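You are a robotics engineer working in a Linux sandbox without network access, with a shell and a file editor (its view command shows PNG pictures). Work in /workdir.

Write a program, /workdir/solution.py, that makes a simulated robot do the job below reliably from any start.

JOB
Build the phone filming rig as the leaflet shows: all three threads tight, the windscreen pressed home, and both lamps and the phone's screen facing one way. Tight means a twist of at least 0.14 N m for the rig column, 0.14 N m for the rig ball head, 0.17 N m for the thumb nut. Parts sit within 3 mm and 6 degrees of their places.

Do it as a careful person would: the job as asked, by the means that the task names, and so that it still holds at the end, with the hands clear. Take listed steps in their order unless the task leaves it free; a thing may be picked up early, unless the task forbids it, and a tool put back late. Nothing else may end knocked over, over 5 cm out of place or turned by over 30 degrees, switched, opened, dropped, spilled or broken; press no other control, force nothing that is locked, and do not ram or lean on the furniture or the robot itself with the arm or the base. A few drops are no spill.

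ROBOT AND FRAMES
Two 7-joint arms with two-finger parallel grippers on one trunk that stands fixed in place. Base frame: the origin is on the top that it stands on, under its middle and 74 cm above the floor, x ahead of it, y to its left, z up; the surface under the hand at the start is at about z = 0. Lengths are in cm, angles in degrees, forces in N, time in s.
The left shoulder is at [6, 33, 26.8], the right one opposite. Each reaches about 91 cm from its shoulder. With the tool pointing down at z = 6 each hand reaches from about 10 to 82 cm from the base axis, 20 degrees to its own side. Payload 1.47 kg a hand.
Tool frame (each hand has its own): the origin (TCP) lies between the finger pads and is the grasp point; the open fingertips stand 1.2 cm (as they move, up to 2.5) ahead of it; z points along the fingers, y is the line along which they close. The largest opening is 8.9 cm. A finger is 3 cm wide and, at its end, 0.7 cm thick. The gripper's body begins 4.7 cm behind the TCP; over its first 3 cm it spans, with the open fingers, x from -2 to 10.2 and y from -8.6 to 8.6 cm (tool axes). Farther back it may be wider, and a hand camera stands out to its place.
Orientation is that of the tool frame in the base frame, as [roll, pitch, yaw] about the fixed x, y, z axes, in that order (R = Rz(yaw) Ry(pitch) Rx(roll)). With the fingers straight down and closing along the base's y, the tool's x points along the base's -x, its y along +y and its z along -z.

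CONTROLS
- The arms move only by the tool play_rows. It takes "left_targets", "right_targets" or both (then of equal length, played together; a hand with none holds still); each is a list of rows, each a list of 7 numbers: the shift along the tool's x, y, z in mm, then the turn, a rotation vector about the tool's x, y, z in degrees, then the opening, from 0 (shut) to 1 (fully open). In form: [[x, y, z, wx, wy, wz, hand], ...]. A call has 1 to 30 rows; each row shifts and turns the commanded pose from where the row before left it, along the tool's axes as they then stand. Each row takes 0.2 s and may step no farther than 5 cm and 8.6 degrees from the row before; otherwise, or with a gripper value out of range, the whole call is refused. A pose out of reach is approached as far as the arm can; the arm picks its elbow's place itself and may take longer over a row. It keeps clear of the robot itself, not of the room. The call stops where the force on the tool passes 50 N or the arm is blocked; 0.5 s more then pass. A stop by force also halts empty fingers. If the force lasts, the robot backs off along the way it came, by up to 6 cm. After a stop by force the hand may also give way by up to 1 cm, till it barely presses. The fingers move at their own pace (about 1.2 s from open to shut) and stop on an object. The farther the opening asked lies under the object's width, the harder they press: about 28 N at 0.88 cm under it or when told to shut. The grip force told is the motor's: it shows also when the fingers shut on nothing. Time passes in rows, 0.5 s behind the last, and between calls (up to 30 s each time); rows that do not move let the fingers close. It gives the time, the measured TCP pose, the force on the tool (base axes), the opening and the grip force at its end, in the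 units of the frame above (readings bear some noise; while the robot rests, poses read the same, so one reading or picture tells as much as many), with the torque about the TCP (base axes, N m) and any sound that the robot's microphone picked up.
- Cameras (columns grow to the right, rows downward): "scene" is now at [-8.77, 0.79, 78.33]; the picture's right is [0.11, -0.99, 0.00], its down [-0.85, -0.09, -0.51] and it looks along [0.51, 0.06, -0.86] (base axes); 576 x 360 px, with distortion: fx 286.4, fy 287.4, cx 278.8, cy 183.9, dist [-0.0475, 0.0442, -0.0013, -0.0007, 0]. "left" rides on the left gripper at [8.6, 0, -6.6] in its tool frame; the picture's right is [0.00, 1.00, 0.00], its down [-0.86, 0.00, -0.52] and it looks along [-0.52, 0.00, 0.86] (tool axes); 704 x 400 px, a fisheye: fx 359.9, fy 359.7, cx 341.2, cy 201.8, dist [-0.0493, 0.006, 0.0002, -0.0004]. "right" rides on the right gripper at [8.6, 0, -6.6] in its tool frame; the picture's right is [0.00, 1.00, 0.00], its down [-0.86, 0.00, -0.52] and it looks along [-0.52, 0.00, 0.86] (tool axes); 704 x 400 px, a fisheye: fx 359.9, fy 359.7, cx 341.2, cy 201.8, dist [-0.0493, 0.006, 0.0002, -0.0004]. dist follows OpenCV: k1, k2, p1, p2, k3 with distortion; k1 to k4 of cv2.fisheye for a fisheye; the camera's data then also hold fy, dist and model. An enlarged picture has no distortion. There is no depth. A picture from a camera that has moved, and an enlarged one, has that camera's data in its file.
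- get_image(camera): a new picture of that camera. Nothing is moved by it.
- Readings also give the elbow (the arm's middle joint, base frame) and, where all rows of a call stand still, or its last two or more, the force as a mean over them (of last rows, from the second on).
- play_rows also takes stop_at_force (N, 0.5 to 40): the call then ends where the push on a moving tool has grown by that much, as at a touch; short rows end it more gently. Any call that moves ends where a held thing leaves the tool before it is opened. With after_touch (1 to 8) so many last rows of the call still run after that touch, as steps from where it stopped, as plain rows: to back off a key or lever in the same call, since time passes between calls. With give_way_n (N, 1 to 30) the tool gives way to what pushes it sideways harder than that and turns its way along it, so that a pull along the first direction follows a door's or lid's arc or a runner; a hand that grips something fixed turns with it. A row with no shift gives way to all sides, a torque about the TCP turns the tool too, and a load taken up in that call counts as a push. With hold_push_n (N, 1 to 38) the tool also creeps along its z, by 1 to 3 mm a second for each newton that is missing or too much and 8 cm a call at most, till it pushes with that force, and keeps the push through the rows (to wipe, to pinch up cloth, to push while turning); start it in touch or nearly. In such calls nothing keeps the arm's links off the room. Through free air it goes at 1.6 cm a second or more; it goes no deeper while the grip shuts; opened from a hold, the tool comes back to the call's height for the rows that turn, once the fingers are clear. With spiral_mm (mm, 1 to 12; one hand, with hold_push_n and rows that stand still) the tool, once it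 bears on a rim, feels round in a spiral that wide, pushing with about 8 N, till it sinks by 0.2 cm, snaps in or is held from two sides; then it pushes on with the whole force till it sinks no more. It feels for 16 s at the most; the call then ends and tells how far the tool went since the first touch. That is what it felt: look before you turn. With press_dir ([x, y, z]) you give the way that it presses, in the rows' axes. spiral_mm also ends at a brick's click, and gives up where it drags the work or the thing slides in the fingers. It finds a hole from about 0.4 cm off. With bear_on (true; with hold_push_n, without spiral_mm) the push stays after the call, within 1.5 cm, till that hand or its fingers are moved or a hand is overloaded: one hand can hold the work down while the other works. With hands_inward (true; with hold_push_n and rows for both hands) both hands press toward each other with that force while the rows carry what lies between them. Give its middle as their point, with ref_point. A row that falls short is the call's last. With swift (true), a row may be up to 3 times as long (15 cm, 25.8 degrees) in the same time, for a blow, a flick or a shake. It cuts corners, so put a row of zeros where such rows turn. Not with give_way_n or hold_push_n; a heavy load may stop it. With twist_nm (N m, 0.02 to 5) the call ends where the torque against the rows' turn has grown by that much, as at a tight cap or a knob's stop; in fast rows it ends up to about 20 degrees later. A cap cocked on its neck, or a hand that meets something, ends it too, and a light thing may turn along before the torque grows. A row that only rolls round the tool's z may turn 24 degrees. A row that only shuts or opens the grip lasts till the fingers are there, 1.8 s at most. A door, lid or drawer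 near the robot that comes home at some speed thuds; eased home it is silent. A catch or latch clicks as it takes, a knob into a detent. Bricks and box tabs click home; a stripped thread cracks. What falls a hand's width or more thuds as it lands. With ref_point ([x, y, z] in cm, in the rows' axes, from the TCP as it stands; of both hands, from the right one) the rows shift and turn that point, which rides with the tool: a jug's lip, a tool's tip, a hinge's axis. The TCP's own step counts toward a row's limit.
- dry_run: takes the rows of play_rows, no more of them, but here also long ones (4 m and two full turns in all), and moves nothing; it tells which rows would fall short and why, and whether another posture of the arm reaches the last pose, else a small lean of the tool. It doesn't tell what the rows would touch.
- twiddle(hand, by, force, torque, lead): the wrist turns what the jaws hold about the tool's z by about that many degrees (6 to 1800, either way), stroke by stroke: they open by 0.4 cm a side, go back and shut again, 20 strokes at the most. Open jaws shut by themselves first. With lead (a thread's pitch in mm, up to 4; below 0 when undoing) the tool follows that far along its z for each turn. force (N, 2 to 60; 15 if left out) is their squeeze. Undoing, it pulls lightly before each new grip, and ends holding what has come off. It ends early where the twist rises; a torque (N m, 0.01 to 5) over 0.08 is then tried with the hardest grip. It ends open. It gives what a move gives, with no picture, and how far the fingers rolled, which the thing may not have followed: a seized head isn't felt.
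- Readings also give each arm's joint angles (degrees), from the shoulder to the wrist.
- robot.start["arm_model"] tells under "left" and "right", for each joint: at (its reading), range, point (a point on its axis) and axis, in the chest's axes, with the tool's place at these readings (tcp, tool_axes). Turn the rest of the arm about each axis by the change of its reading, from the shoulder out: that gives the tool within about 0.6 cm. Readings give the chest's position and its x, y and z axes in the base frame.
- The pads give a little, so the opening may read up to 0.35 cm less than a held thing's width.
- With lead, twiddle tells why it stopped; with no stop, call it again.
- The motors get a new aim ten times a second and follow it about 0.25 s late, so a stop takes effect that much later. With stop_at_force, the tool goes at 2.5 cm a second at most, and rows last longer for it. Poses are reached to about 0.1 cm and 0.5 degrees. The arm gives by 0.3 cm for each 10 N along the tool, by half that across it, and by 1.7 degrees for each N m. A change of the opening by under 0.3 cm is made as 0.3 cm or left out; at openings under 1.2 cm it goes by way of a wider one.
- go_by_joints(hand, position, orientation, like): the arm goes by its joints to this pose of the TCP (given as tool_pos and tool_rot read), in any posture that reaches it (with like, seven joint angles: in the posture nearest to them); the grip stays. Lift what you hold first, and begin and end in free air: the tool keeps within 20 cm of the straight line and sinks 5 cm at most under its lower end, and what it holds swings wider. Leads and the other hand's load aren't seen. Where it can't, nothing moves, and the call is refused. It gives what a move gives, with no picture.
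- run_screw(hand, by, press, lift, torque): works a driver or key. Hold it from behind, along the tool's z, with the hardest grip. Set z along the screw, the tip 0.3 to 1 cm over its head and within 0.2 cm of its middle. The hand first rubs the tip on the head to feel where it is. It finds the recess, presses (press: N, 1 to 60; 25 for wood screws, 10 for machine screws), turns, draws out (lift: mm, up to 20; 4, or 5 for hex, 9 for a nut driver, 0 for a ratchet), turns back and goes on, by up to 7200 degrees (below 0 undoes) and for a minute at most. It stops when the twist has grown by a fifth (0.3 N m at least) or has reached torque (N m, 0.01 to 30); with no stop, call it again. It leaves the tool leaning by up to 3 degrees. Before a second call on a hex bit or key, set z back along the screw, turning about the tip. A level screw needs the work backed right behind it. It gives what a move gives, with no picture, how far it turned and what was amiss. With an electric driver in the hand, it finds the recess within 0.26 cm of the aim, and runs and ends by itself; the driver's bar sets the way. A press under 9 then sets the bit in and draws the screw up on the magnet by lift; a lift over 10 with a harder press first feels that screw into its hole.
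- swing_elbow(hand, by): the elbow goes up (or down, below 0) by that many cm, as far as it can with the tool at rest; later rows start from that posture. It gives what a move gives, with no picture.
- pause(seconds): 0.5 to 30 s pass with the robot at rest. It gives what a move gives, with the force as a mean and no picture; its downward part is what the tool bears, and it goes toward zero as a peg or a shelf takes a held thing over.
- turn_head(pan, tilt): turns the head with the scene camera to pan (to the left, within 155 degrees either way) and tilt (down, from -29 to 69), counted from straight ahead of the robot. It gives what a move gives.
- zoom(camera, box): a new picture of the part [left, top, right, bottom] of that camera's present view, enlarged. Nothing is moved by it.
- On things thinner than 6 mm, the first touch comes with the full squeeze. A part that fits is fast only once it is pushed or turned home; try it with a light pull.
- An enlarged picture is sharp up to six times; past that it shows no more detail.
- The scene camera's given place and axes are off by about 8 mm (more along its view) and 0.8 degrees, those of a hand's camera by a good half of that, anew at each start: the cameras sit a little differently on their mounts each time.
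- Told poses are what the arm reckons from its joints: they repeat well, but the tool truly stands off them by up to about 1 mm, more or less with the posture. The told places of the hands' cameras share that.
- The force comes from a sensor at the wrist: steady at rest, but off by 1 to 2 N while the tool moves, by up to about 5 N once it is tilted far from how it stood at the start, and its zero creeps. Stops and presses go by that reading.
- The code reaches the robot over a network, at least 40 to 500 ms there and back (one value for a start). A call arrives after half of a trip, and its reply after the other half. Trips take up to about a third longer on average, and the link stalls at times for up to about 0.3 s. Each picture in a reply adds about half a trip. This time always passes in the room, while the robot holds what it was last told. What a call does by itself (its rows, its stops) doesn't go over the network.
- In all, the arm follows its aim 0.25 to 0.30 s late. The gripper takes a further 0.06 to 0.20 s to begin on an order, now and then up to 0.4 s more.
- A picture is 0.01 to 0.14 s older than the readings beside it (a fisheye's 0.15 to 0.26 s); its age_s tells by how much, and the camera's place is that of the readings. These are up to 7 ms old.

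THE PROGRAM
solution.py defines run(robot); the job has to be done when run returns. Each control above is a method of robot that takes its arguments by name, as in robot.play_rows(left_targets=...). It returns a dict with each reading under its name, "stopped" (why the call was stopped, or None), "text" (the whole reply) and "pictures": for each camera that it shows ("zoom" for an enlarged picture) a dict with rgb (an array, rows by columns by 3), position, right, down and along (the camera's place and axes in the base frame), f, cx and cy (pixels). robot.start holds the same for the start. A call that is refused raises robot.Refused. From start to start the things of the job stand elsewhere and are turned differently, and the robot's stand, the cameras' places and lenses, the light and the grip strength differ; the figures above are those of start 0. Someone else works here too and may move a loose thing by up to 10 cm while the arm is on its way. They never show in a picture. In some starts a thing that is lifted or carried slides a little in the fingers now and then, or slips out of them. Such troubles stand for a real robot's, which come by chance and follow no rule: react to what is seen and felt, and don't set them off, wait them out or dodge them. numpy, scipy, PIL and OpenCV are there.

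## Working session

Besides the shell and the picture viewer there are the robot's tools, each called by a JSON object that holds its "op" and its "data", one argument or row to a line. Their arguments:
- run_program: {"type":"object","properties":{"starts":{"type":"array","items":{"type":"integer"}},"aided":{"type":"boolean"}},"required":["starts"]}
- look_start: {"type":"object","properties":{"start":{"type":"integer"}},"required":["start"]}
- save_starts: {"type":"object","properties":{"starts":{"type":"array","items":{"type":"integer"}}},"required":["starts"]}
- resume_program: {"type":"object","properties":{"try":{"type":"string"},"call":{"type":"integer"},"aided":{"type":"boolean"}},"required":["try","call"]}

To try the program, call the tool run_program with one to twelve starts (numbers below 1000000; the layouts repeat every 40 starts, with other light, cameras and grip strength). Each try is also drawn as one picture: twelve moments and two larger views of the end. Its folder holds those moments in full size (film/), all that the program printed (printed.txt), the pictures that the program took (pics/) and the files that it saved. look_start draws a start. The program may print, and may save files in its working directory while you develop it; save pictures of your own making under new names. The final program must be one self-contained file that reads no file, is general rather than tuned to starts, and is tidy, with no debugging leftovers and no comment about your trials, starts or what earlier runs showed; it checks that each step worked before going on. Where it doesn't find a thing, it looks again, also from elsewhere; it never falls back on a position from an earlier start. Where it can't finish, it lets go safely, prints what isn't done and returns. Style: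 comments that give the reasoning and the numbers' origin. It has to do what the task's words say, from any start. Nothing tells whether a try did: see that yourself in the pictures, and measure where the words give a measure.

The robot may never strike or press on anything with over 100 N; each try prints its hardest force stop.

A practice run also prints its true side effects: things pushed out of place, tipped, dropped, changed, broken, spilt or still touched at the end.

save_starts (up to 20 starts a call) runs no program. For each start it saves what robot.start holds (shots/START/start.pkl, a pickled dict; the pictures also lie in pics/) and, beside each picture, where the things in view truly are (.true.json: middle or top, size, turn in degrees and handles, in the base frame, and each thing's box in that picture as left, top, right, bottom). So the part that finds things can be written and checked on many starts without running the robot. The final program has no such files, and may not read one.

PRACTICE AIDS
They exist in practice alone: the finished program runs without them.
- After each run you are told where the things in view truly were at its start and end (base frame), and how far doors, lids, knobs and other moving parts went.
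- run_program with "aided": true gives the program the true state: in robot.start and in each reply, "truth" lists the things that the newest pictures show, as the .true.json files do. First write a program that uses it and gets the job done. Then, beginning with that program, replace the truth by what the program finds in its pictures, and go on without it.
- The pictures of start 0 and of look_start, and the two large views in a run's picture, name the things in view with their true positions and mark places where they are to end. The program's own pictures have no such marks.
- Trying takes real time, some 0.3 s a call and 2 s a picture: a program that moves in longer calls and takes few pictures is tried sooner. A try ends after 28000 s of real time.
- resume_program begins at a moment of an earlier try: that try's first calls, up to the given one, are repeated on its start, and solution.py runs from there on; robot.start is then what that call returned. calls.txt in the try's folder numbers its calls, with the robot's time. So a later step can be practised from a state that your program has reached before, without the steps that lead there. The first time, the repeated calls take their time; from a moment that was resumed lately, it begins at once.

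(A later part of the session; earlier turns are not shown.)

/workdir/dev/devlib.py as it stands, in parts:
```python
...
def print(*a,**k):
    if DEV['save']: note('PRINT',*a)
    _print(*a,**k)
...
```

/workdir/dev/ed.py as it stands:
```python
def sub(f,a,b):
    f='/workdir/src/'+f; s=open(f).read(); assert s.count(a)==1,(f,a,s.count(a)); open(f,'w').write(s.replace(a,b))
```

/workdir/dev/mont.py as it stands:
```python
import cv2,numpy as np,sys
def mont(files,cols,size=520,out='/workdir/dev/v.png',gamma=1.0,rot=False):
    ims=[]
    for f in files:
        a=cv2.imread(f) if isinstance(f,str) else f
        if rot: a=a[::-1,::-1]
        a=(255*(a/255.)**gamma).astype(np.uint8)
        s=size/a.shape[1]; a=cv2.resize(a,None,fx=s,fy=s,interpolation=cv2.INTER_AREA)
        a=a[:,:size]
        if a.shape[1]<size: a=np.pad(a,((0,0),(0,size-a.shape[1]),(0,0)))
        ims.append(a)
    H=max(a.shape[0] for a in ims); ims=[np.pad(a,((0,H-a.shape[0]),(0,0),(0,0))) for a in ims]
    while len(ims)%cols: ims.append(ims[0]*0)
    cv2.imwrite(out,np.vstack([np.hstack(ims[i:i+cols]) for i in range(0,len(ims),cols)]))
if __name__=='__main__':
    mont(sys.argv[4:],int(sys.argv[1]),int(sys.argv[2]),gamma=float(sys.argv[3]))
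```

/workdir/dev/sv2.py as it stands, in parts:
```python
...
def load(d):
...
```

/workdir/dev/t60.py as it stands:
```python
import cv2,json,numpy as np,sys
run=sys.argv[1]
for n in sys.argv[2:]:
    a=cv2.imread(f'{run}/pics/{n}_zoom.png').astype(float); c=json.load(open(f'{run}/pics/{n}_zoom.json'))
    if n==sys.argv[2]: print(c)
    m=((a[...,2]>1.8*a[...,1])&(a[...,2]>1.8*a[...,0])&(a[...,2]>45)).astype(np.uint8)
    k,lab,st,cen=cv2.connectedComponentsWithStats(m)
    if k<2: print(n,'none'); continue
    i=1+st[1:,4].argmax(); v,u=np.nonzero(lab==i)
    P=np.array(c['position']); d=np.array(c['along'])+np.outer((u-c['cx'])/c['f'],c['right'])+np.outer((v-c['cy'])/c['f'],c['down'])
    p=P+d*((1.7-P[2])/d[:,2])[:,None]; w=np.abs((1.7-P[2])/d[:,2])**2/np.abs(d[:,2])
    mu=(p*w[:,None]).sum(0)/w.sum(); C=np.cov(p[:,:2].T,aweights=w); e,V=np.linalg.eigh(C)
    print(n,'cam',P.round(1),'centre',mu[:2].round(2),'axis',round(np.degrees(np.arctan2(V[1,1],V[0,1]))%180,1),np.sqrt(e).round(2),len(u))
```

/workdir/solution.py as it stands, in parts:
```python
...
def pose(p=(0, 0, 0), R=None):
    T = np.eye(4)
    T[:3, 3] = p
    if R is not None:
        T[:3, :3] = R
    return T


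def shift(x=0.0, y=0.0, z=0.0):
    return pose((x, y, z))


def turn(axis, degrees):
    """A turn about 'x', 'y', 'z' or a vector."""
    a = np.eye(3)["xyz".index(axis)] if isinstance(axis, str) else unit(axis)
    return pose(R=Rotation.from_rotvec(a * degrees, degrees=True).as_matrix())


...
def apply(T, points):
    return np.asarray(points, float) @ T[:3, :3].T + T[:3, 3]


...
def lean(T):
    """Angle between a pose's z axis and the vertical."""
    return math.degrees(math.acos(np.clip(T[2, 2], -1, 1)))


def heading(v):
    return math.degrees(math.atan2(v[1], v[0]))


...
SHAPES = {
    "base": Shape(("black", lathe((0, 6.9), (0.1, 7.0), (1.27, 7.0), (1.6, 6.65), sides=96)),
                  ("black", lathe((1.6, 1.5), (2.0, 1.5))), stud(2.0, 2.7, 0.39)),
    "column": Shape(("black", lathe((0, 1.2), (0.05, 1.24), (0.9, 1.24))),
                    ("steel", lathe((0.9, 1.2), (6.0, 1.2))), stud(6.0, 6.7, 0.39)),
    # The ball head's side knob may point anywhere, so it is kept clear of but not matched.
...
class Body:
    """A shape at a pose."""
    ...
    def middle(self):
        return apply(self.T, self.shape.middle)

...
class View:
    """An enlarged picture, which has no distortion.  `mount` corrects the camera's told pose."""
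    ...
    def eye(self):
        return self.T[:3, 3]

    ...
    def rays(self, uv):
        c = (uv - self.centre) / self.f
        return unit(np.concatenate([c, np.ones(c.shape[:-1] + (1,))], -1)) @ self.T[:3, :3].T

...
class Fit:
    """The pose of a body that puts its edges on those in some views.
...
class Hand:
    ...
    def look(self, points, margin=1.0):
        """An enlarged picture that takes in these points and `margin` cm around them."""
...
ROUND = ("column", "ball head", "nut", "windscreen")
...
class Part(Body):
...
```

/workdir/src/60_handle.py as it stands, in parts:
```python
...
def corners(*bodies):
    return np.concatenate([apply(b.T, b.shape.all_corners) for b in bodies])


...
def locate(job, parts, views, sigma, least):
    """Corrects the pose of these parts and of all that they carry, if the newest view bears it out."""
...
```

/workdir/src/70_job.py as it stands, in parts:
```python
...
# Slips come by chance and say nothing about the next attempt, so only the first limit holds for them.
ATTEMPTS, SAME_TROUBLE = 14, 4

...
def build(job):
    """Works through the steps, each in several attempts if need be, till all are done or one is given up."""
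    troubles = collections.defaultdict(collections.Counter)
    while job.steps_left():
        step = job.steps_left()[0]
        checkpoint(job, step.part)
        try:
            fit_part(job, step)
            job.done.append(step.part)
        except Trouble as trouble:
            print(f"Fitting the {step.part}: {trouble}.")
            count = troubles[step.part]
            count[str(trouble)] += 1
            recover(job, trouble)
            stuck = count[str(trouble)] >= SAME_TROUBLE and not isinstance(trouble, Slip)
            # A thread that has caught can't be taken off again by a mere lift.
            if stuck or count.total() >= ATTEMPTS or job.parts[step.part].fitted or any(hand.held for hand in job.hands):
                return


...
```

```bash
cd /workdir && for r in runs/04[0-2]_*; do echo "== $r"; grep -v "is tight\|rig is built" $r/printed.txt; done; grep -n "locate(" src/*.py; ls runs/042_start3073/pics | grep png | tr '\n' ' '
```

```text
== runs/040_start1003
Fitting the column: the column isn't where it was.
Fitting the bar: the bar slipped.
Fitting the bar: the nut slipped.
Fitting the lamp 2: the lamp 2 slipped.
== runs/040_start1014
Fitting the column: the column slipped.
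Fitting the ball head: the ball head isn't where it was.
== runs/040_start1026
Fitting the bar: the cradle isn't where it was.
Fitting the bar: the windscreen isn't where it was.
== runs/040_start1031
Fitting the column: the column slipped.
Fitting the column: the column slipped.
Fitting the nut: the nut slipped.
== runs/040_start1048
== runs/040_start1059
== runs/041_start2004
Fitting the lamp 2: the lamp 2 isn't where it was.
== runs/041_start2016
Fitting the bar: the bar slipped.
== runs/041_start2023
== runs/041_start2037
Fitting the column: the column slipped.
== runs/041_start2051
Fitting the bar: the windscreen isn't where it was.
== runs/041_start2068
Fitting the ball head: the ball head slipped.
Fitting the ball head: the ball head slipped.
Fitting the ball head: the ball head slipped.
Fitting the bar: the windscreen isn't where it was.
Fitting the bar: the bar isn't where it was.
== runs/042_start3006
== runs/042_start3018
Fitting the column: the column isn't where it was.
== runs/042_start3029
Fitting the bar: the windscreen isn't where it was.
Fitting the bar: the windscreen isn't where it was.
Fitting the bar: the windscreen isn't where it was.
== runs/042_start3047
== runs/042_start3055
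Fitting the column: the column isn't where it was.
== runs/042_start3073
Fitting the windscreen: the fingers missed the windscreen.
src/60_handle.py:19:def locate(job, parts, views, sigma, least):
src/60_handle.py:70:        locate(job, [part], views, roughly, 0.55)
src/60_handle.py:73:    seen = locate(job, [part], views, finely if len(views) > 1 else roughly, 0.6)
src/60_handle.py:205:        locate(job, [part], [hand.look(corners(part), 1.5)], (0.3, 0.1, 0.5, 3), 0.55)
src/60_handle.py:256:    locate(job, receivers, views, sigma, 0.5)
src/65_mount.py:213:            locate(job, [bar], views, (0.1, 0.1, 0.1, 6), 0.7)
000_left.png 000_right.png 000_scene.png 010_zoom.png 013_zoom.png 018_zoom.png 022_zoom.png 030_zoom.png 033_zoom.png 038_zoom.png 042_zoom.png 050_zoom.png 054_zoom.png 058_zoom.png 061_zoom.png 065_zoom.png 069_zoom.png 072_zoom.png 076_zoom.png 084_zoom.png 088_zoom.png 091_zoom.png 095_zoom.png 099_zoom.png 102_zoom.png 106_zoom.png 109_zoom.png 118_zoom.png 122_zoom.png 129_zoom.png 135_zoom.png 144_zoom.png 150_zoom.png 154_zoom.png 161_zoom.png 167_zoom.png 176_zoom.png 184_zoom.png 189_zoom.png 195_zoom.png 200_zoom.png 203_zoom.png 207_zoom.png 240_zoom.png 245_zoom.png 250_zoom.png 256_zoom.png 262_zoom.png 270_zoom.png 275_zoom.png 280_zoom.png 286_zoom.png 291_zoom.png 294_zoom.png 298_zoom.png 336_zoom.png 342_zoom.png 345_zoom.png 352_zoom.png 358_zoom.png 366_zoom.png 375_zoom.png 379_zoom.png 385_zoom.png 389_zoom.png 398_zoom.png 406_zoom.png 411_zoom.png 417_zoom.png 422_zoom.png 430_zoom.png 435_zoom.png 439_zoom.png 445_zoom.png 449_zoom.png 452_zoom.png 456_zoom.png 467_zoom.png 473_zoom.png 477_zoom.png 483_zoom.png 488_zoom.png 491_zoom.png 495_zoom.png 557_zoom.png 559_zoom.png 563_zoom.png 567_zoom.png 574_zoom.png 579_zoom.png 582_zoom.png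 586_zoom.png 597_zoom.png 602_zoom.png 606_zoom.png 612_zoom.png 617_zoom.png 621_zoom.png 624_zoom.png 635_zoom.png 642_zoom.png 645_zoom.png 652_zoom.png 657_zoom.png 661_zoom.png 664_zoom.png 675_zoom.png 680_zoom.png 684_zoom.png 690_zoom.png 697_zoom.png 701_zoom.png 705_zoom.png 716_zoom.png 724_zoom.png 728_zoom.png 741_zoom.png 744_zoom.png 747_zoom.png 751_zoom.png 755_zoom.png 761_zoom.png 766_zoom.png 770_zoom.png 774_zoom.png 793_zoom.png 798_zoom.png 801_zoom.png 807_zoom.png 812_zoom.png 816_zoom.png 819_zoom.png 820_zoom.png 833_zoom.png 838_zoom.png 842_zoom.png 848_zoom.png 852_zoom.png 855_zoom.png 858_zoom.png 859_zoom.png 873_zoom.png 878_zoom.png 882_zoom.png 888_zoom.png 892_zoom.png 895_zoom.png 898_zoom.png 899_zoom.png 911_zoom.png 
```

```bash
cd /workdir && cat > dev/t61.py <<'E'
import sys,json,cv2,numpy as np
sys.path.insert(0,'/workdir')
import solution as S
def view(run,n):
    c=json.load(open(f'{run}/pics/{n}_zoom.json')); c['rgb']=cv2.imread(f'{run}/pics/{n}_zoom.png')[...,::-1]
    return S.View(c,np.eye(4))
run='runs/042_start3029'; v=view(run,387); sh=S.SHAPES['windscreen']
part=S.Part('windscreen')
rest=[T for T in part.rests if S.lean(T)>45][0]
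# axis runs from the open end (+x) to the closed end (-x)
T=S.turn('z',173+0-S.heading(rest[:3,2]))@rest
T=S.shift(*(np.array([59.4,25.8])-S.apply(T,sh.middle)[:2]))@T
b=S.Body(sh,T)
f=S.Fit([v],b,[],S.pose(b.middle()),[.6,.6,.4,1,1,8]); print('true',f.quality,f.count,S.apply(f.T,sh.middle)); T=f.T
side=np.cross(T[:3,2],[0,0,1])
for off in (0.5,0.8,1.0,1.3,1.6,2.0):
    for sg in (0.3,0.6,0.8):
        out=[]
        for s in (1,-1):
            b=S.Body(sh,S.shift(*(s*off*side))@T)
            f=S.Fit([v],b,[],S.pose(b.middle()),[sg,sg,.1,.5,.5,3]); out.append((round(f.quality,2),round(float(np.linalg.norm(S.apply(f.T-T,sh.middle))),2)))
        print(off,sg,out)
print('picture centre ray hits',v.eye+v.rays(v.size/2.)*((1.7-v.eye[2])/v.rays(v.size/2.)[2]))
E
python dev/t61.py
```

```text
true 1.0 184 [59.01066673 25.79421063  1.18059717]
0.5 0.3 [(1.0, 0.0), (1.0, 0.0)]
0.5 0.6 [(1.0, 0.0), (1.0, 0.0)]
0.5 0.8 [(1.0, 0.0), (1.0, 0.0)]
0.8 0.3 [(1.0, 0.0), (1.0, 0.0)]
0.8 0.6 [(1.0, 0.0), (1.0, 0.0)]
0.8 0.8 [(1.0, 0.0), (1.0, 0.0)]
1.0 0.3 [(0.15, 0.69), (0.13, 0.68)]
1.0 0.6 [(1.0, 0.0), (1.0, 0.0)]
1.0 0.8 [(1.0, 0.0), (1.0, 0.0)]
1.3 0.3 [(0.13, 0.81), (0.08, 1.48)]
1.3 0.6 [(1.0, 0.0), (1.0, 0.0)]
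1.3 0.8 [(1.0, 0.0), (1.0, 0.0)]
1.6 0.3 [(0.06, 1.44), (0.08, 1.45)]
1.6 0.6 [(0.19, 0.48), (0.15, 0.6)]
1.6 0.8 [(1.0, 0.0), (1.0, 0.0)]
2.0 0.3 [(0.06, 1.77), (0.08, 1.42)]
2.0 0.6 [(0.22, 3.41), (0.13, 0.72)]
2.0 0.8 [(0.23, 3.41), (0.41, 3.49)]
picture centre ray hits [59.79816415 26.67559494  1.7       ]
```

```bash
cd /workdir && python dev/mont.py 4 400 0.7 $(for n in 385 389 398 406 411 417 422 430 724 728 741 744 747 751 755 761 766 770 774 793; do echo runs/042_start3073/pics/${n}_zoom.png; done); awk '$1+0>=722 && $1+0<=762' runs/042_start3073/calls.txt | tr '\n' ';'
```

```text
722 1439.4 s play_rows;723 1444.2 s play_rows;724 1448.9 s play_rows;725 1451.3 s play_rows;726 1452.5 s pause;727 1453.9 s play_rows;728 1455.6 s play_rows;729 1457.8 s play_rows;730 1459.6 s play_rows;731 1460.7 s play_rows;732 1464.1 s play_rows;733 1467.2 s play_rows;734 1469.6 s play_rows;735 1471.3 s play_rows;736 1472.6 s pause;737 1472.8 s zoom;738 1474.7 s play_rows;739 1476.1 s go_by_joints;740 1478.1 s go_by_joints;741 1479.3 s pause;742 1479.6 s zoom;743 1482.9 s go_by_joints;744 1484.1 s pause;745 1484.4 s zoom;746 1485.5 s play_rows;747 1485.7 s dry_run;748 1487.7 s play_rows;749 1489.0 s play_rows;750 1490.3 s pause;751 1490.5 s zoom;752 1493.0 s play_rows;753 1494.6 s go_by_joints;754 1497.8 s go_by_joints;755 1499.1 s pause;756 1499.3 s zoom;757 1501.5 s go_by_joints;758 1503.5 s go_by_joints;759 1504.7 s pause;760 1505.0 s zoom;761 1507.2 s go_by_joints;762 1508.4 s pause;
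```

View /workdir/dev/v.png

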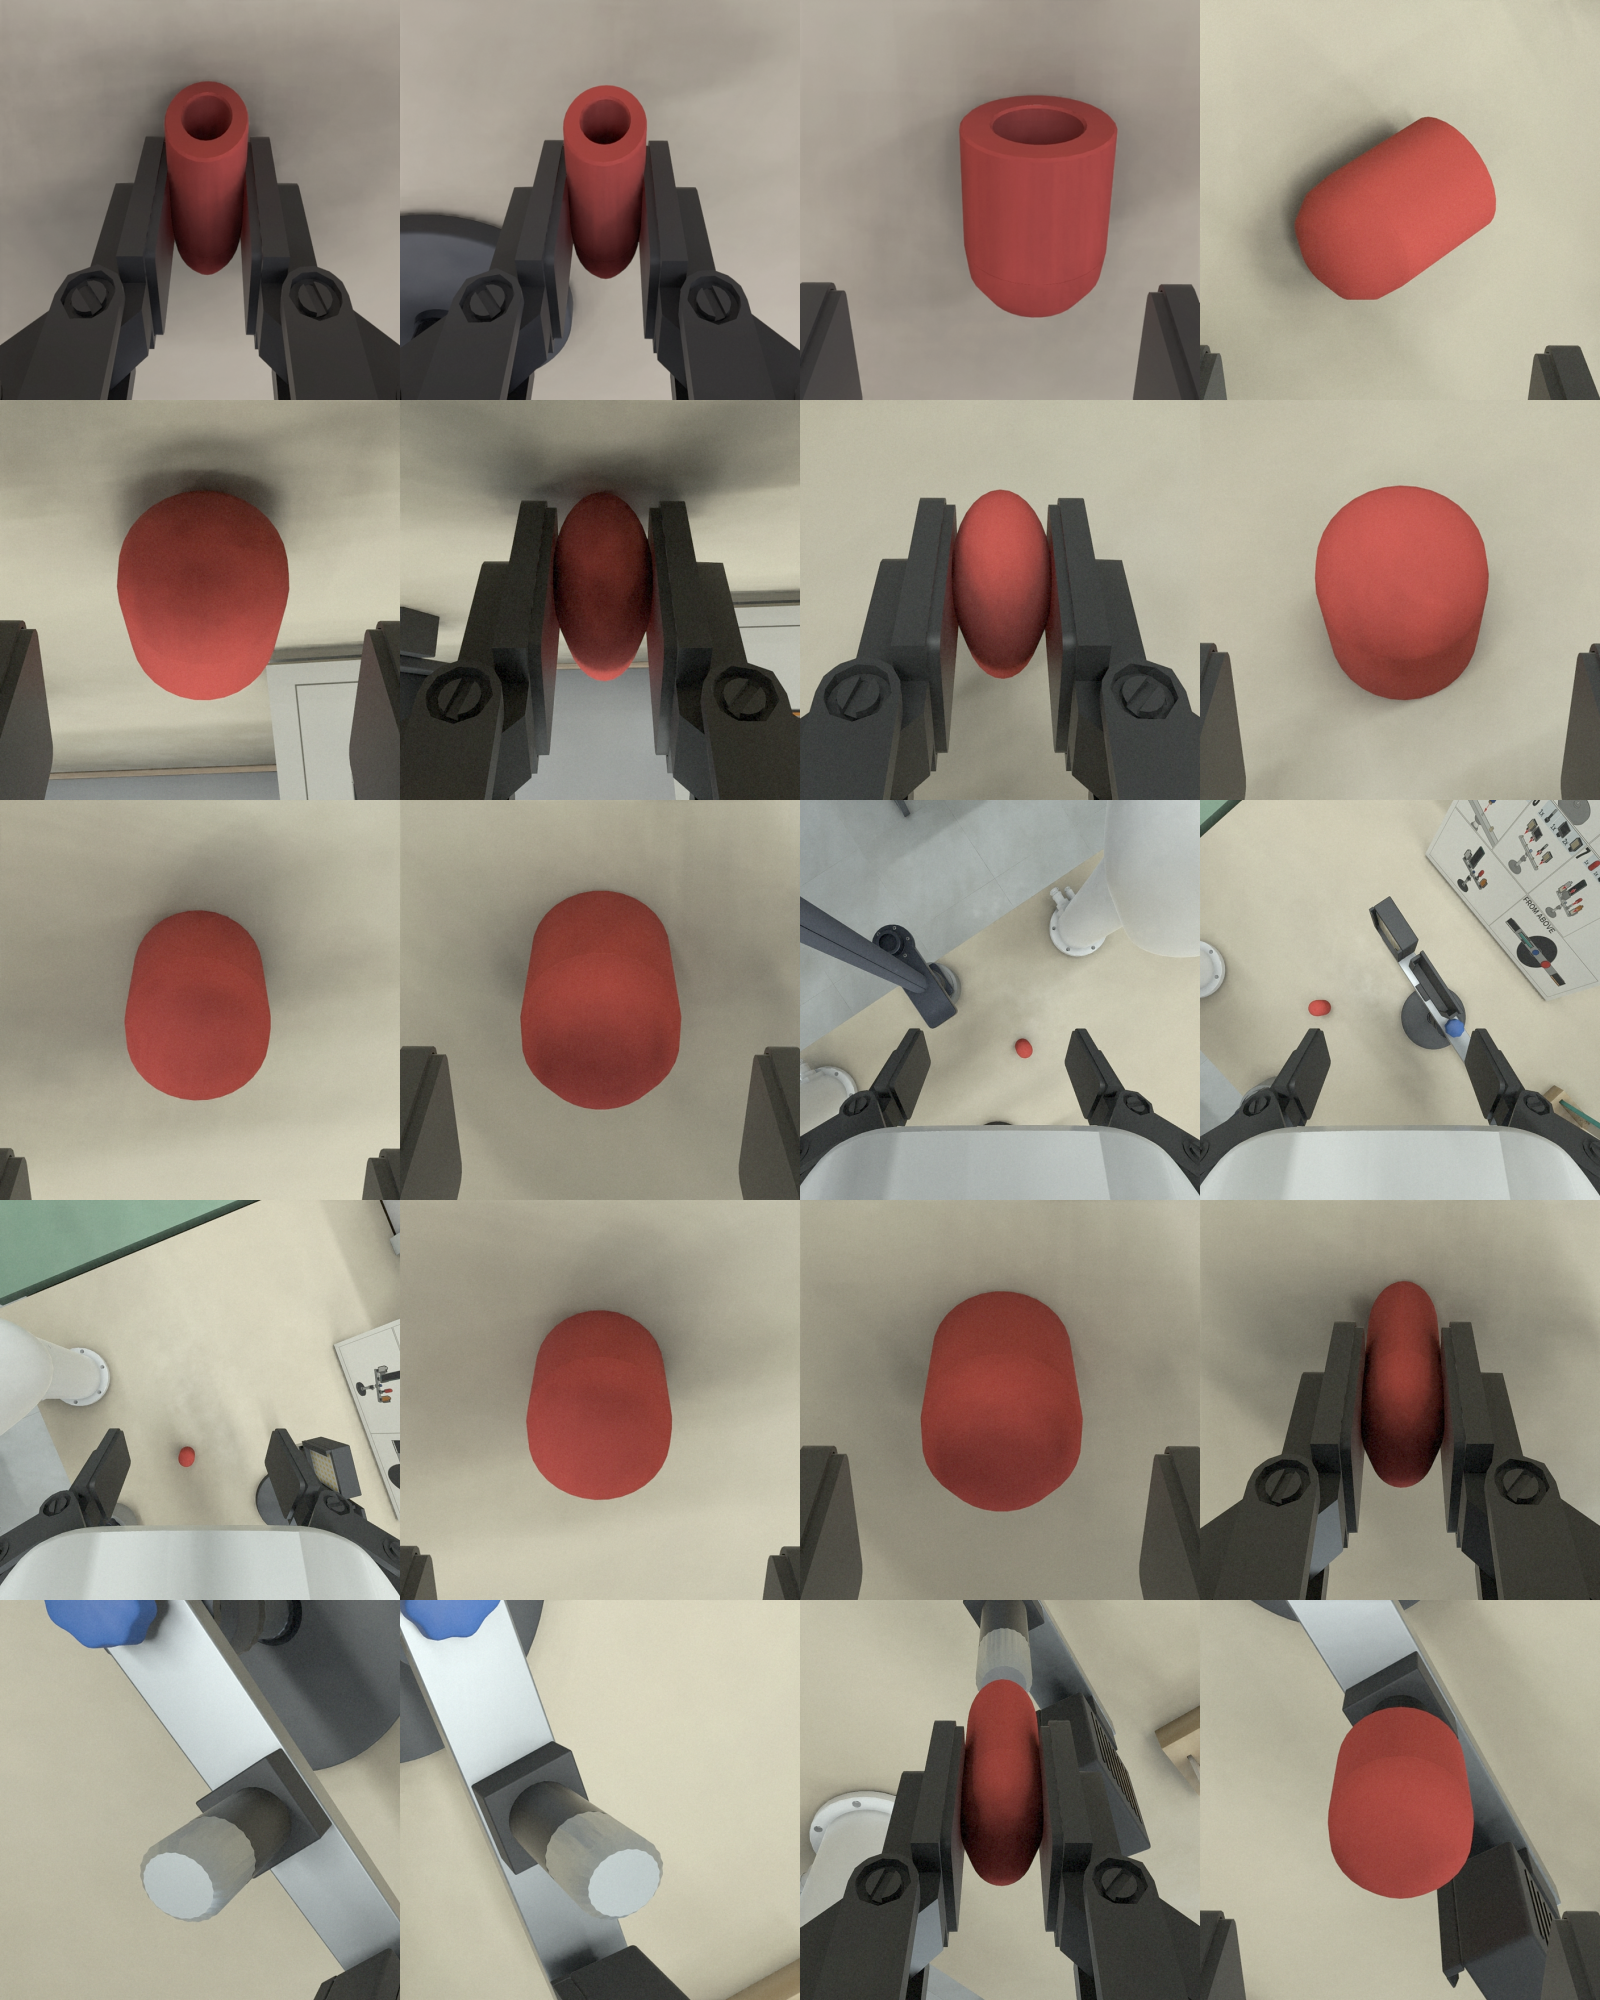

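```bash
cd /workdir && sed -n '/^class Grip/,/^def /p' src/45_grips.py; sed -n '/    def set_width/,/^    def [a-z]/p' src/30_arm.py; grep -h -A12 "FIT windscreen\|SHIFT windscreen" runs/03[2-9]*/log.txt | grep " width\|^width" | awk '{print $(NF-4),$(NF-3)}' | head -5; grep -h "width" runs/039_start417/log.txt | head -30
```

```text
class Grip:
    """A way to hold a part: the tool's pose in the part's frame, and the part's width there, or its range."""

    def __init__(self, T, width, cost, by_edges=False):
        self.T, self.cost, self.by_edges = T, cost, by_edges
        self.least, self.width = np.min(width), np.max(width)
        self.open = min(self.width + (1.2 if self.width < 1 else 1.8), FULL_WIDTH)  # on the way there and back

    def holds(self, width):
        """Whether jaws that shut to this width have the part.  The pads give by up to 0.35 cm."""
        return self.least - min(0.45, self.least / 2) < width < self.width + 0.5

    def over_table(self, T):
        """How high the fingers are, shut or open, with the part at this pose."""
        return min(box_floor(T @ self.T, gripper_boxes(width)[:4]).min() + spare
                   for width, spare in ((self.width, 0), (self.open, 0.1)))


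# Where the jaws can close on a part: a point that the pads are to cover, the axis of closing, the
# width there, how far the fingertips may reach past the point, and a cost for the poorer ones.
# Those that cost MAKESHIFT or more are only for getting a part out of an awkward spot.
# The foam squashes to about half, and the ball head's knob may or may not come between the jaws.
MAKESHIFT = 3
HANDLES = {
    "column": [((0, 0, 4.6), "y", 2.4, 1.2, 0), ((0, 0, 2), "y", 2.4, 1.2, 3), ((0, 0, 3.35), "z", 6.7, 0.9, 4)],
    "ball head": [((0, 0, 5.75), "y", 3.95, 1.5, 0), ((0, 0, 1.9), "y", (3.5, 4.7), 1.2, 4),
                  ((0, 0, 3.08), "z", 6.15, -0.5, 3)],
    "bar": [*[((x, 0, z), "y", 2.8, z - 0.3, abs(x) / 2 + 3 * (z - 0.8)) for x in (0, -3.5, 3.5) for z in (0.8, 1.3)],
            *[((x, y, 0.6), "z", 1.2, 0.5, 3 + abs(x) / 2) for x in (0, -3.5, 3.5) for y in (-0.9, 0.9)],
            ((0, 0, 0.4), "y", 2.8, 0.5, 3)],
    "nut": [((0, 0, 1.45), "y", 2.4, 0.8, 0), ((0, 0, 1.0), "y", 2.4, 0.3, 3)],
    "lamp": [((0, 0.1, 5.2), "x", 5.8, 1.0, 0), ((0, -0.1, 5.2), "y", (2.2, 2.8), 1.0, 0.5)],
    "cradle": [((0, 0.69, 5.8), "y", 0.42, 1.0, 0), ((0, 0.1, 5.2), "x", 8.1, 1.0, 3)],
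    "microphone": [((0, 0, 6.0), "y", 1.9, 1.2, 0)],
    "windscreen": [((0, 0, 2.6), "y", (1.5, 3.4), 1.0, 0), ((0, 0, 2.35), "z", (2, 4.7), 1.0, 4)],
    "phone": [((0, 0, 13.0), "y", 0.86, 1.2, 0),
              *[((x, 0, z), "y", 0.86, 1.0, 3) for x in (-2.4, 2.4) for z in (3, 7.4, 12)]],
    "filter": [((0, 0, 5.6), "y", 0.3, 0.6, 0)],
}
# A flat part that has fallen is taken by its side edges, with the pads' lowest corners: at which
# height of the part, its width there, and the tool's tilts.  An upright tool would cover more than a filter's tab.
EDGES = {"phone": [(8.5, 7.2, (0, 25, 35, 45, 55))], "cradle": [(5.0, 8.1, (25, 35, 45, 55))],
         "filter": [(5.9, 2.2, (25, 35, 45, 55)), (2.6, 5.1, (0, 25))]}
ROUND = ("column", "ball head", "nut", "windscreen")
# The turns about its z axis after which a part is the same again.
SPINS = {**{kind: range(0, 360, 30) for kind in ROUND}, "microphone": (0, 90, 180, 270), "bar": (0, 180),
         "filter": (0, 180), "lamp": (0,), "cradle": (0,), "phone": (0,)}


class Part(Body):
    def __init__(self, name):
        self.name, self.kind = name, "filter" if "filter" in name else name.rstrip(" 12")
        super().__init__(SHAPES[name.rstrip(" 12")], np.eye(4))
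        self.spins = [turn("z", a) for a in SPINS.get(self.kind, (0,))]
        self.rests = [T for T in rests(self.shape, self.spins) if name not in RACK or T[2, 2] > -0.1]
        self.lost = True  # whether it has to be looked for
        self.askew = False  # whether it may lie on top of something, or lean on it
        self.on = None  # the part of the rig that carries it
        self.failed = []  # the moves that did not work out
        self.mistaken = []  # the poses at which a close look did not find it

    def yaw_for(self, cm):
        """A round part that stands shows no yaw, so it keeps the one that its grip was planned with."""
        return 0.01 if self.kind in ROUND and abs(self.T[2, 2]) > 0.99 else super().yaw_for(cm)

    def stack(self):
        """The parts from the bottom up to this one."""
        return (self.on.stack() if self.on else []) + [self]

    @property
    def fitted(self):
        return self.stack()[0].kind == "base"


def from_above(point, closing):
    def set_width(self, width):
        self.opening = float(np.clip(width / FULL_WIDTH, 0, 1))
        self.play(np.zeros((1, 6)))

    def rest(self, seconds=0.5):
1.92 28.00
1.95 28.00
27.90 [
1.95 28.40
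2.04 24.80
[100 169] width 2.36 27.80 [0.4 0. 1. ]
[128 207] width 2.39 27.70 [-0.3 -0.2 0.1]
[155 245] width 2.39 28.10 [-0.4 0.4 0.1]
[215 407] width 3.96 27.10 [0.1 0.2 0.1]
[266 485] width 3.96 28.00 [-0.4 -0.1 0.9]
[328 650] width 5.80 27.10 [0.1 0.8 0.5]
[355 693] width 0.40 25.80 [-0.4 0. -0.8]
[385 763] width 2.72 25.60 [-0.3 0.7 0.8]
[415 810] width 1.93 27.40 [-1.3 -0.2 2.9]
[443 850] width 2.81 28.60 [-0.1 0.7 0.4]
[482 911] width 2.45 27.80 [-0.1 0.3 -0.9]
[556 1118] width 5.80 27.50 [-0.3 0.4 -0.6]
[596 1176] width 0.40 25.40 [-0.3 0.3 0.5]
[634 1229] width 1.87 27.80 [-0.3 0.8 0.5]
[672 1277] width 2.20 27.10 [-0.3 0.5 0.4]
[710 1335] width 1.96 27.40 [-0.4 0.4 0.2]
[755 1405] width 0.29 24.70 [-0.4 0.7 0.2]
[794 1461] width 0.88 27.10 [-0.2 0.5 0.4]
[833 1519] width 0.29 25.10 [-0.5 0.7 0.3]
```

```bash
cd /workdir && awk '$1+0>=736 && $1+0<=790' runs/042_start3073/calls.txt | tr '\n' ';'; python dev/t60.py runs/042_start3073 724 728 751 755
```

```text
736 1472.6 s pause;737 1472.8 s zoom;738 1474.7 s play_rows;739 1476.1 s go_by_joints;740 1478.1 s go_by_joints;741 1479.3 s pause;742 1479.6 s zoom;743 1482.9 s go_by_joints;744 1484.1 s pause;745 1484.4 s zoom;746 1485.5 s play_rows;747 1485.7 s dry_run;748 1487.7 s play_rows;749 1489.0 s play_rows;750 1490.3 s pause;751 1490.5 s zoom;752 1493.0 s play_rows;753 1494.6 s go_by_joints;754 1497.8 s go_by_joints;755 1499.1 s pause;756 1499.3 s zoom;757 1501.5 s go_by_joints;758 1503.5 s go_by_joints;759 1504.7 s pause;760 1505.0 s zoom;761 1507.2 s go_by_joints;762 1508.4 s pause;763 1508.7 s zoom;764 1509.0 s zoom;765 1511.8 s play_rows;766 1513.0 s pause;767 1514.2 s play_rows;768 1519.2 s play_rows;769 1526.0 s play_rows;770 1527.2 s play_rows;771 1530.9 s play_rows;772 1532.1 s pause;773 1533.5 s play_rows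;774 1535.4 s play_rows;775 1536.6 s pause;776 1536.9 s zoom;777 1538.3 s play_rows;778 1539.7 s go_by_joints;779 1542.7 s go_by_joints;780 1544.0 s pause;781 1544.2 s zoom;782 1548.2 s go_by_joints;783 1549.4 s go_by_joints;784 1550.7 s pause;785 1550.9 s zoom;786 1552.1 s play_rows;787 1552.3 s dry_run;788 1554.9 s play_rows;789 1556.4 s play_rows;790 1557.7 s pause;{'position': [16.42, 13.09, 18.69], 'right': [0.1719, 0.9851, -0.0035], 'down': [0.8445, -0.1455, 0.5155], 'along': [0.5073, -0.0916, -0.8569], 'f': 1432.5, 'cx': 361.5, 'cy': 480.5, 'age_s': 0.203}
724 cam [16.4 13.1 18.7] centre [24.85 11.37] axis 169.1 [0.86 1.26] 69591
728 cam [29.2 19.  14.6] centre [24.76 11.6 ] axis 59.7 [0.86 1.41] 88002
751 cam [12.5 10.1 18.6] centre [20.89  8.  ] axis 166.6 [0.86 1.26] 69194
755 cam [25.5 15.4 14.6] centre [20.78  8.21] axis 57.4 [0.86 1.41] 89173
```

```bash
cd /workdir/dev && cat ed.py && python - <<'E'
from ed import sub
sub('60_handle.py','''    else:
        locate(job, [part], [hand.look(corners(part), 1.5)], (0.3, 0.1, 0.5, 3), 0.55)
''','''    else:  # a round part that lies may roll a cm or so as the jaws open
        doubt = 0.8 if part.kind in ROUND and lean(goal) > 45 else 0.3
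        locate(job, [part], [hand.look(corners(part), 1.2 + doubt)], (doubt, 0.1, 0.5, 3), 0.55)
''')
sub('70_job.py','ATTEMPTS, SAME_TROUBLE = 14, 4','ATTEMPTS, SAME_TROUBLE = 18, 6')
sub('70_job.py','''            # A thread that has caught can't be taken off again by a mere lift.
            if stuck or count.total() >= ATTEMPTS or job.parts[step.part].fitted or any(hand.held for hand in job.hands):
                return
''','''            if stuck or count.total() >= ATTEMPTS or any(hand.held for hand in job.hands):
                return
            if job.parts[step.part].fitted:  # a thread that has caught can't be taken off again by a mere lift
                return
''')
E
cd /workdir && python dev/final.py && diff dev/final_v2.py solution.py; cp solution.py dev/final_v3.py; md5sum solution.py; python -c "import solution"; grep -n -i "trial\|start [0-9]\|earlier run\|debug\|open(" solution.py
```

```text
def sub(f,a,b):
    f='/workdir/src/'+f; s=open(f).read(); assert s.count(a)==1,(f,a,s.count(a)); open(f,'w').write(s.replace(a,b))
2521 lines; longest 120 ; over 120: 0
unused def run
2095,2096c2095,2097
<     else:
<         locate(job, [part], [hand.look(corners(part), 1.5)], (0.3, 0.1, 0.5, 3), 0.55)
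---
>     else:  # a round part that lies may roll a cm or so as the jaws open
>         doubt = 0.8 if part.kind in ROUND and lean(goal) > 45 else 0.3
>         locate(job, [part], [hand.look(corners(part), 1.2 + doubt)], (doubt, 0.1, 0.5, 3), 0.55)
2360c2361
< ATTEMPTS, SAME_TROUBLE = 14, 4
---
> ATTEMPTS, SAME_TROUBLE = 18, 6
2495,2496c2496,2498
<             # A thread that has caught can't be taken off again by a mere lift.
<             if stuck or count.total() >= ATTEMPTS or job.parts[step.part].fitted or any(hand.held for hand in job.hands):
---
>             if stuck or count.total() >= ATTEMPTS or any(hand.held for hand in job.hands):
>                 return
>             if job.parts[step.part].fitted:  # a thread that has caught can't be taken off again by a mere lift
f0fde2b82a81713fdbf32cd87b07226d  solution.py
```

{"op": "run_program", "data": {
  "starts": [4029,4002,4013,4020,4035,4038]
}}

```text
start 4029: the program ran to its end; ended at 1722 s after 847 calls; force stops 0; side effects: none; picture: runs/043_start4029/film.png
truly, at the start (base frame, cm): cross bar middle [46.9, 38.5, 1.2], turned 87.0 degrees; video lamp middle [22.6, -28.7, 3.4], turned -164.0 degrees; white lamp filter middle [37.0, -29.0, 4.8], turned -90.0 degrees; video lamp middle [60.0, -34.7, 3.4], turned -125.0 degrees; orange lamp filter middle [41.0, -29.0, 4.8], turned -90.0 degrees; phone cradle middle [52.2, -6.7, 3.5], turned 108.0 degrees; teal phone middle [45.5, -29.0, 8.0], turned -90.0 degrees; rig microphone middle [23.3, -17.1, 3.8], turned -11.0 degrees; rig column middle [17.1, 20.3, 1.2], turned 112.0 degrees; rig ball head middle [19.5, 8.2, 1.9], turned -87.0 degrees; thumb nut middle [31.8, 38.0, 1.1], turned 152.0 degrees; foam windscreen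 middle [37.6, -6.2, 1.7], turned 113.0 degrees; weighted rig base middle [37.5, 5.5, 1.4], turned -90.0 degrees; leaflet middle [67.5, -6.8, 13.3], turned -92.0 degrees
truly, at the end (base frame, cm): cross bar middle [37.6, 5.6, 15.3], turned 83.0 degrees; video lamp middle [39.2, 20.0, 18.6], turned -97.0 degrees; white lamp filter middle [38.1, 20.1, 20.5], turned -97.0 degrees; video lamp middle [35.6, -8.7, 18.7], turned -97.0 degrees; orange lamp filter middle [34.5, -8.6, 20.5], turned -97.0 degrees; phone cradle middle [38.4, 12.0, 18.8], turned -97.0 degrees; teal phone middle [38.4, 12.0, 24.9], turned -97.0 degrees; rig microphone middle [36.8, -0.8, 19.1], turned -7.0 degrees; rig column middle [37.5, 5.5, 5.4], turned 75.0 degrees; rig ball head middle [37.5, 6.0, 12.0], turned 88.0 degrees; thumb nut middle [37.5, 5.6, 16.4], turned 82.0 degrees; foam windscreen middle [36.8, -0.8, 22.2], turned 124.0 degrees
The column is tight at 0.24 N m.
The ball head is tight at 0.21 N m.
The nut is tight at 0.26 N m.
The rig is built.

start 4002: the program ran to its end; ended at 1780 s after 1066 calls; force stops 0; side effects: none; picture: runs/043_start4002/film.png
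truly, at the start (base frame, cm): cross bar middle [45.9, 32.7, 1.2], turned -20.0 degrees; video lamp middle [26.0, -16.2, 3.4], turned 140.0 degrees; white lamp filter middle [32.0, -39.0, 4.8], turned -90.0 degrees; video lamp middle [46.5, -8.9, 3.4], turned -90.0 degrees; orange lamp filter middle [36.0, -39.0, 4.8], turned -90.0 degrees; phone cradle middle [16.1, -4.9, 3.5], turned -162.0 degrees; teal phone middle [40.5, -39.0, 8.0], turned -90.0 degrees; rig microphone middle [34.2, -14.7, 3.8], turned 104.0 degrees; rig column middle [33.1, -24.0, 1.2], turned -84.0 degrees; rig ball head middle [40.7, 12.3, 1.9], turned -120.0 degrees; thumb nut middle [-0.1, 11.8, 1.1], turned -54.0 degrees; foam windscreen middle [48.9, -28.5, 1.7], turned -67.0 degrees; leaflet middle [63.7, 0.9, 13.3], turned -91.0 degrees; weighted rig base middle [32.5, -4.5, 1.4], turned -90.0 degrees
truly, at the end (base frame, cm): cross bar middle [32.4, -4.5, 15.3], turned -96.0 degrees; video lamp middle [30.6, -18.8, 18.7], turned -96.0 degrees; white lamp filter middle [32.9, 10.0, 20.5], turned -97.0 degrees; video lamp middle [33.9, 10.0, 18.6], turned -96.0 degrees; orange lamp filter middle [29.6, -18.7, 20.5], turned -96.0 degrees; phone cradle middle [33.1, 1.9, 18.8], turned -98.0 degrees; teal phone middle [33.1, 1.9, 24.9], turned -98.0 degrees; rig microphone middle [31.7, -10.8, 19.1], turned 84.0 degrees; rig column middle [32.5, -4.5, 5.4], turned 66.0 degrees; rig ball head middle [32.9, -4.6, 12.0], turned -15.0 degrees; thumb nut middle [32.5, -4.5, 16.4], turned -3.0 degrees; foam windscreen middle [31.7, -10.8, 22.2], turned -20.0 degrees
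Fitting the column: the column slipped.
The column is tight at 0.26 N m.
The ball head is tight at 0.23 N m.
Fitting the bar: the lamp 2 slipped.
Fitting the nut: the nut slipped.
Fitting the nut: the nut isn't where it was.
The nut is tight at 0.29 N m.
The rig is built.

start 4013: the program ran to its end; ended at 1397 s after 796 calls; force stops 0; side effects: none; picture: runs/043_start4013/film.png
truly, at the start (base frame, cm): cross bar middle [22.3, 16.6, 1.2], turned -96.0 degrees; video lamp middle [20.6, -12.1, 3.4], turned 65.0 degrees; white lamp filter middle [37.0, -39.0, 4.8], turned -90.0 degrees; video lamp middle [37.4, -27.4, 3.4], turned -36.0 degrees; orange lamp filter middle [41.0, -39.0, 4.8], turned -90.0 degrees; phone cradle middle [38.6, -46.6, 3.5], turned -24.0 degrees; teal phone middle [45.5, -39.0, 8.0], turned -90.0 degrees; rig microphone middle [49.2, -22.3, 3.8], turned 127.0 degrees; rig column middle [46.3, 28.0, 1.2], turned 93.0 degrees; rig ball head middle [54.7, 35.3, 1.9], turned 5.0 degrees; thumb nut middle [36.0, 11.7, 1.1], turned -146.0 degrees; foam windscreen middle [49.6, -12.6, 1.7], turned 85.0 degrees; weighted rig base middle [37.5, -4.5, 1.4], turned -90.0 degrees; leaflet middle [68.4, 2.3, 13.3], turned -83.0 degrees
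truly, at the end (base frame, cm): cross bar middle [37.5, -4.5, 15.3], turned -92.0 degrees; video lamp middle [37.9, 9.9, 18.6], turned -92.0 degrees; white lamp filter middle [36.8, 9.9, 20.5], turned -92.0 degrees; video lamp middle [36.7, -19.0, 18.7], turned -93.0 degrees; orange lamp filter middle [35.6, -18.9, 20.5], turned -93.0 degrees; phone cradle middle [37.7, 1.8, 18.8], turned -93.0 degrees; teal phone middle [37.6, 1.8, 24.9], turned -93.0 degrees; rig microphone middle [37.2, -10.9, 19.1], turned 177.0 degrees; rig column middle [37.5, -4.5, 5.4], turned -27.0 degrees; rig ball head middle [37.4, -4.1, 12.0], turned 106.0 degrees; thumb nut middle [37.5, -4.5, 16.4], turned 129.0 degrees; foam windscreen middle [37.2, -10.9, 22.2], turned -18.0 degrees
The column is tight at 0.22 N m.
The ball head is tight at 0.24 N m.
Fitting the nut: the nut isn't where it was.
The nut is tight at 0.25 N m.
The rig is built.

start 4020: the program ran to its end; ended at 1498 s after 825 calls; force stops 0; side effects: none; picture: runs/043_start4020/film.png
truly, at the start (base frame, cm): cross bar middle [18.4, 19.2, 1.2], turned 161.0 degrees; video lamp middle [29.2, -54.3, 3.4], turned -153.0 degrees; white lamp filter middle [37.0, -39.0, 4.8], turned -90.0 degrees; video lamp middle [43.4, -23.6, 3.4], turned 180.0 degrees; orange lamp filter middle [41.0, -39.0, 4.8], turned -90.0 degrees; phone cradle middle [23.2, -29.2, 3.5], turned -89.0 degrees; teal phone middle [45.5, -39.0, 8.0], turned -90.0 degrees; rig microphone middle [23.5, -8.8, 3.8], turned 103.0 degrees; rig column middle [18.6, -15.6, 1.2], turned -40.0 degrees; rig ball head middle [49.7, 14.0, 1.9], turned -146.0 degrees; thumb nut middle [51.5, 29.3, 1.1], turned 58.0 degrees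; foam windscreen middle [55.1, -38.8, 1.7], turned 85.0 degrees; leaflet middle [67.1, 6.2, 13.3], turned -86.0 degrees; weighted rig base middle [37.5, -4.5, 1.4], turned -90.0 degrees
truly, at the end (base frame, cm): cross bar middle [37.5, -4.6, 15.3], turned 82.0 degrees; video lamp middle [35.3, -18.9, 18.7], turned -98.0 degrees; white lamp filter middle [38.4, 10.0, 20.5], turned -98.0 degrees; video lamp middle [39.5, 9.8, 18.6], turned -98.0 degrees; orange lamp filter middle [34.3, -18.7, 20.5], turned -98.0 degrees; phone cradle middle [38.4, 1.8, 18.8], turned -98.0 degrees; teal phone middle [38.4, 1.8, 24.9], turned -98.0 degrees; rig microphone middle [36.6, -10.9, 19.1], turned 82.0 degrees; rig column middle [37.5, -4.5, 5.4], turned -150.0 degrees; rig ball head middle [37.9, -4.4, 12.0], turned 21.0 degrees; thumb nut middle [37.5, -4.5, 16.4], turned 34.0 degrees; foam windscreen middle [36.6, -10.9, 22.2], turned -30.0 degrees
Fitting the column: the column isn't where it was.
The column is tight at 0.22 N m.
The ball head is tight at 0.23 N m.
The nut is tight at 0.23 N m.
The rig is built.

start 4035: the program ran to its end; ended at 930 s after 500 calls; force stops 0; side effects: none; picture: runs/043_start4035/film.png
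truly, at the start (base frame, cm): cross bar middle [47.2, 24.1, 1.2], turned 85.0 degrees; video lamp middle [50.9, -0.8, 3.4], turned -129.0 degrees; white lamp filter middle [37.0, -39.0, 4.8], turned -90.0 degrees; video lamp middle [45.8, -21.0, 3.4], turned -5.0 degrees; orange lamp filter middle [41.0, -39.0, 4.8], turned -90.0 degrees; phone cradle middle [50.9, -32.8, 3.5], turned 102.0 degrees; teal phone middle [45.5, -39.0, 8.0], turned -90.0 degrees; rig microphone middle [53.1, -16.3, 3.8], turned 175.0 degrees; rig column middle [28.5, -16.1, 1.2], turned -92.0 degrees; rig ball head middle [37.3, 15.5, 1.9], turned 128.0 degrees; thumb nut middle [31.5, 30.2, 1.1], turned -103.0 degrees; foam windscreen middle [36.9, -22.1, 1.7], turned 170.0 degrees; leaflet middle [68.7, 3.8, 13.3], turned -90.0 degrees; weighted rig base middle [37.5, -4.5, 1.4], turned -90.0 degrees
truly, at the end (base frame, cm): cross bar middle [47.2, 24.1, 1.2], turned 85.0 degrees; video lamp middle [50.9, -0.8, 3.4], turned -129.0 degrees; white lamp filter middle [37.0, -39.0, 4.8], turned -90.0 degrees; video lamp middle [45.8, -21.0, 3.4], turned -5.0 degrees; orange lamp filter middle [41.0, -39.0, 4.8], turned -90.0 degrees; phone cradle middle [50.9, -32.8, 3.5], turned 102.0 degrees; teal phone middle [45.5, -39.0, 8.0], turned -90.0 degrees; rig microphone middle [53.1, -16.3, 3.8], turned 175.0 degrees; rig column middle [37.0, -4.7, 5.4], turned 66.0 degrees; rig ball head middle [37.3, -5.0, 12.4], turned -40.0 degrees; thumb nut middle [31.5, 30.2, 1.1], turned -103.0 degrees; foam windscreen middle [36.9, -22.1, 1.7], turned 170.0 degrees
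The column is tight at 0.22 N m.
Fitting the ball head: the ball head's thread doesn't catch.
Fitting the ball head: the ball head is caught on something.
Fitting the ball head: the ball head is caught on something.
Fitting the ball head: the ball head is caught on something.
Fitting the ball head: the ball head is caught on something.
Fitting the ball head: the ball head is caught on something.
Fitting the ball head: the ball head is caught on something.
Not done: ball head, bar, nut, lamp 1, cradle, microphone, lamp 2, windscreen, white filter, phone, orange filter.

start 4038: the program ran to its end; ended at 1500 s after 853 calls; force stops 0; side effects: none; picture: runs/043_start4038/film.png
truly, at the start (base frame, cm): cross bar middle [24.6, 30.3, 1.2], turned 92.0 degrees; video lamp middle [17.9, -3.2, 3.4], turned 177.0 degrees; white lamp filter middle [37.0, -34.0, 4.8], turned -90.0 degrees; video lamp middle [50.1, -19.1, 3.4], turned -7.0 degrees; orange lamp filter middle [41.0, -34.0, 4.8], turned -90.0 degrees; phone cradle middle [17.8, -12.8, 3.5], turned 176.0 degrees; teal phone middle [45.5, -34.0, 8.0], turned -90.0 degrees; rig microphone middle [31.6, -16.9, 3.8], turned -104.0 degrees; rig column middle [37.2, 42.6, 1.2], turned -180.0 degrees; rig ball head middle [37.3, 30.3, 1.9], turned -110.0 degrees; thumb nut middle [30.5, 13.2, 1.1], turned -69.0 degrees; foam windscreen middle [56.8, -32.5, 1.7], turned 101.0 degrees; leaflet middle [65.4, 7.9, 13.3], turned -96.0 degrees; weighted rig base middle [37.5, 0.5, 1.4], turned -90.0 degrees
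truly, at the end (base frame, cm): cross bar middle [37.5, 0.6, 15.3], turned 78.0 degrees; video lamp middle [40.4, 14.8, 18.6], turned -102.0 degrees; white lamp filter middle [39.3, 15.0, 20.5], turned -102.0 degrees; video lamp middle [34.4, -13.6, 18.7], turned -102.0 degrees; orange lamp filter middle [33.3, -13.4, 20.5], turned -102.0 degrees; phone cradle middle [38.8, 6.8, 18.8], turned -102.0 degrees; teal phone middle [38.8, 6.8, 24.9], turned -102.0 degrees; rig microphone middle [36.2, -5.7, 19.1], turned -12.0 degrees; rig column middle [37.4, 0.5, 5.4], turned 9.0 degrees; rig ball head middle [37.6, 0.1, 12.0], turned -66.0 degrees; thumb nut middle [37.4, 0.6, 16.4], turned 134.0 degrees; foam windscreen middle [36.2, -5.7, 22.2], turned -64.0 degrees
The column is tight at 0.28 N m.
The ball head is tight at 0.25 N m.
The nut is tight at 0.24 N m.
The rig is built.
```

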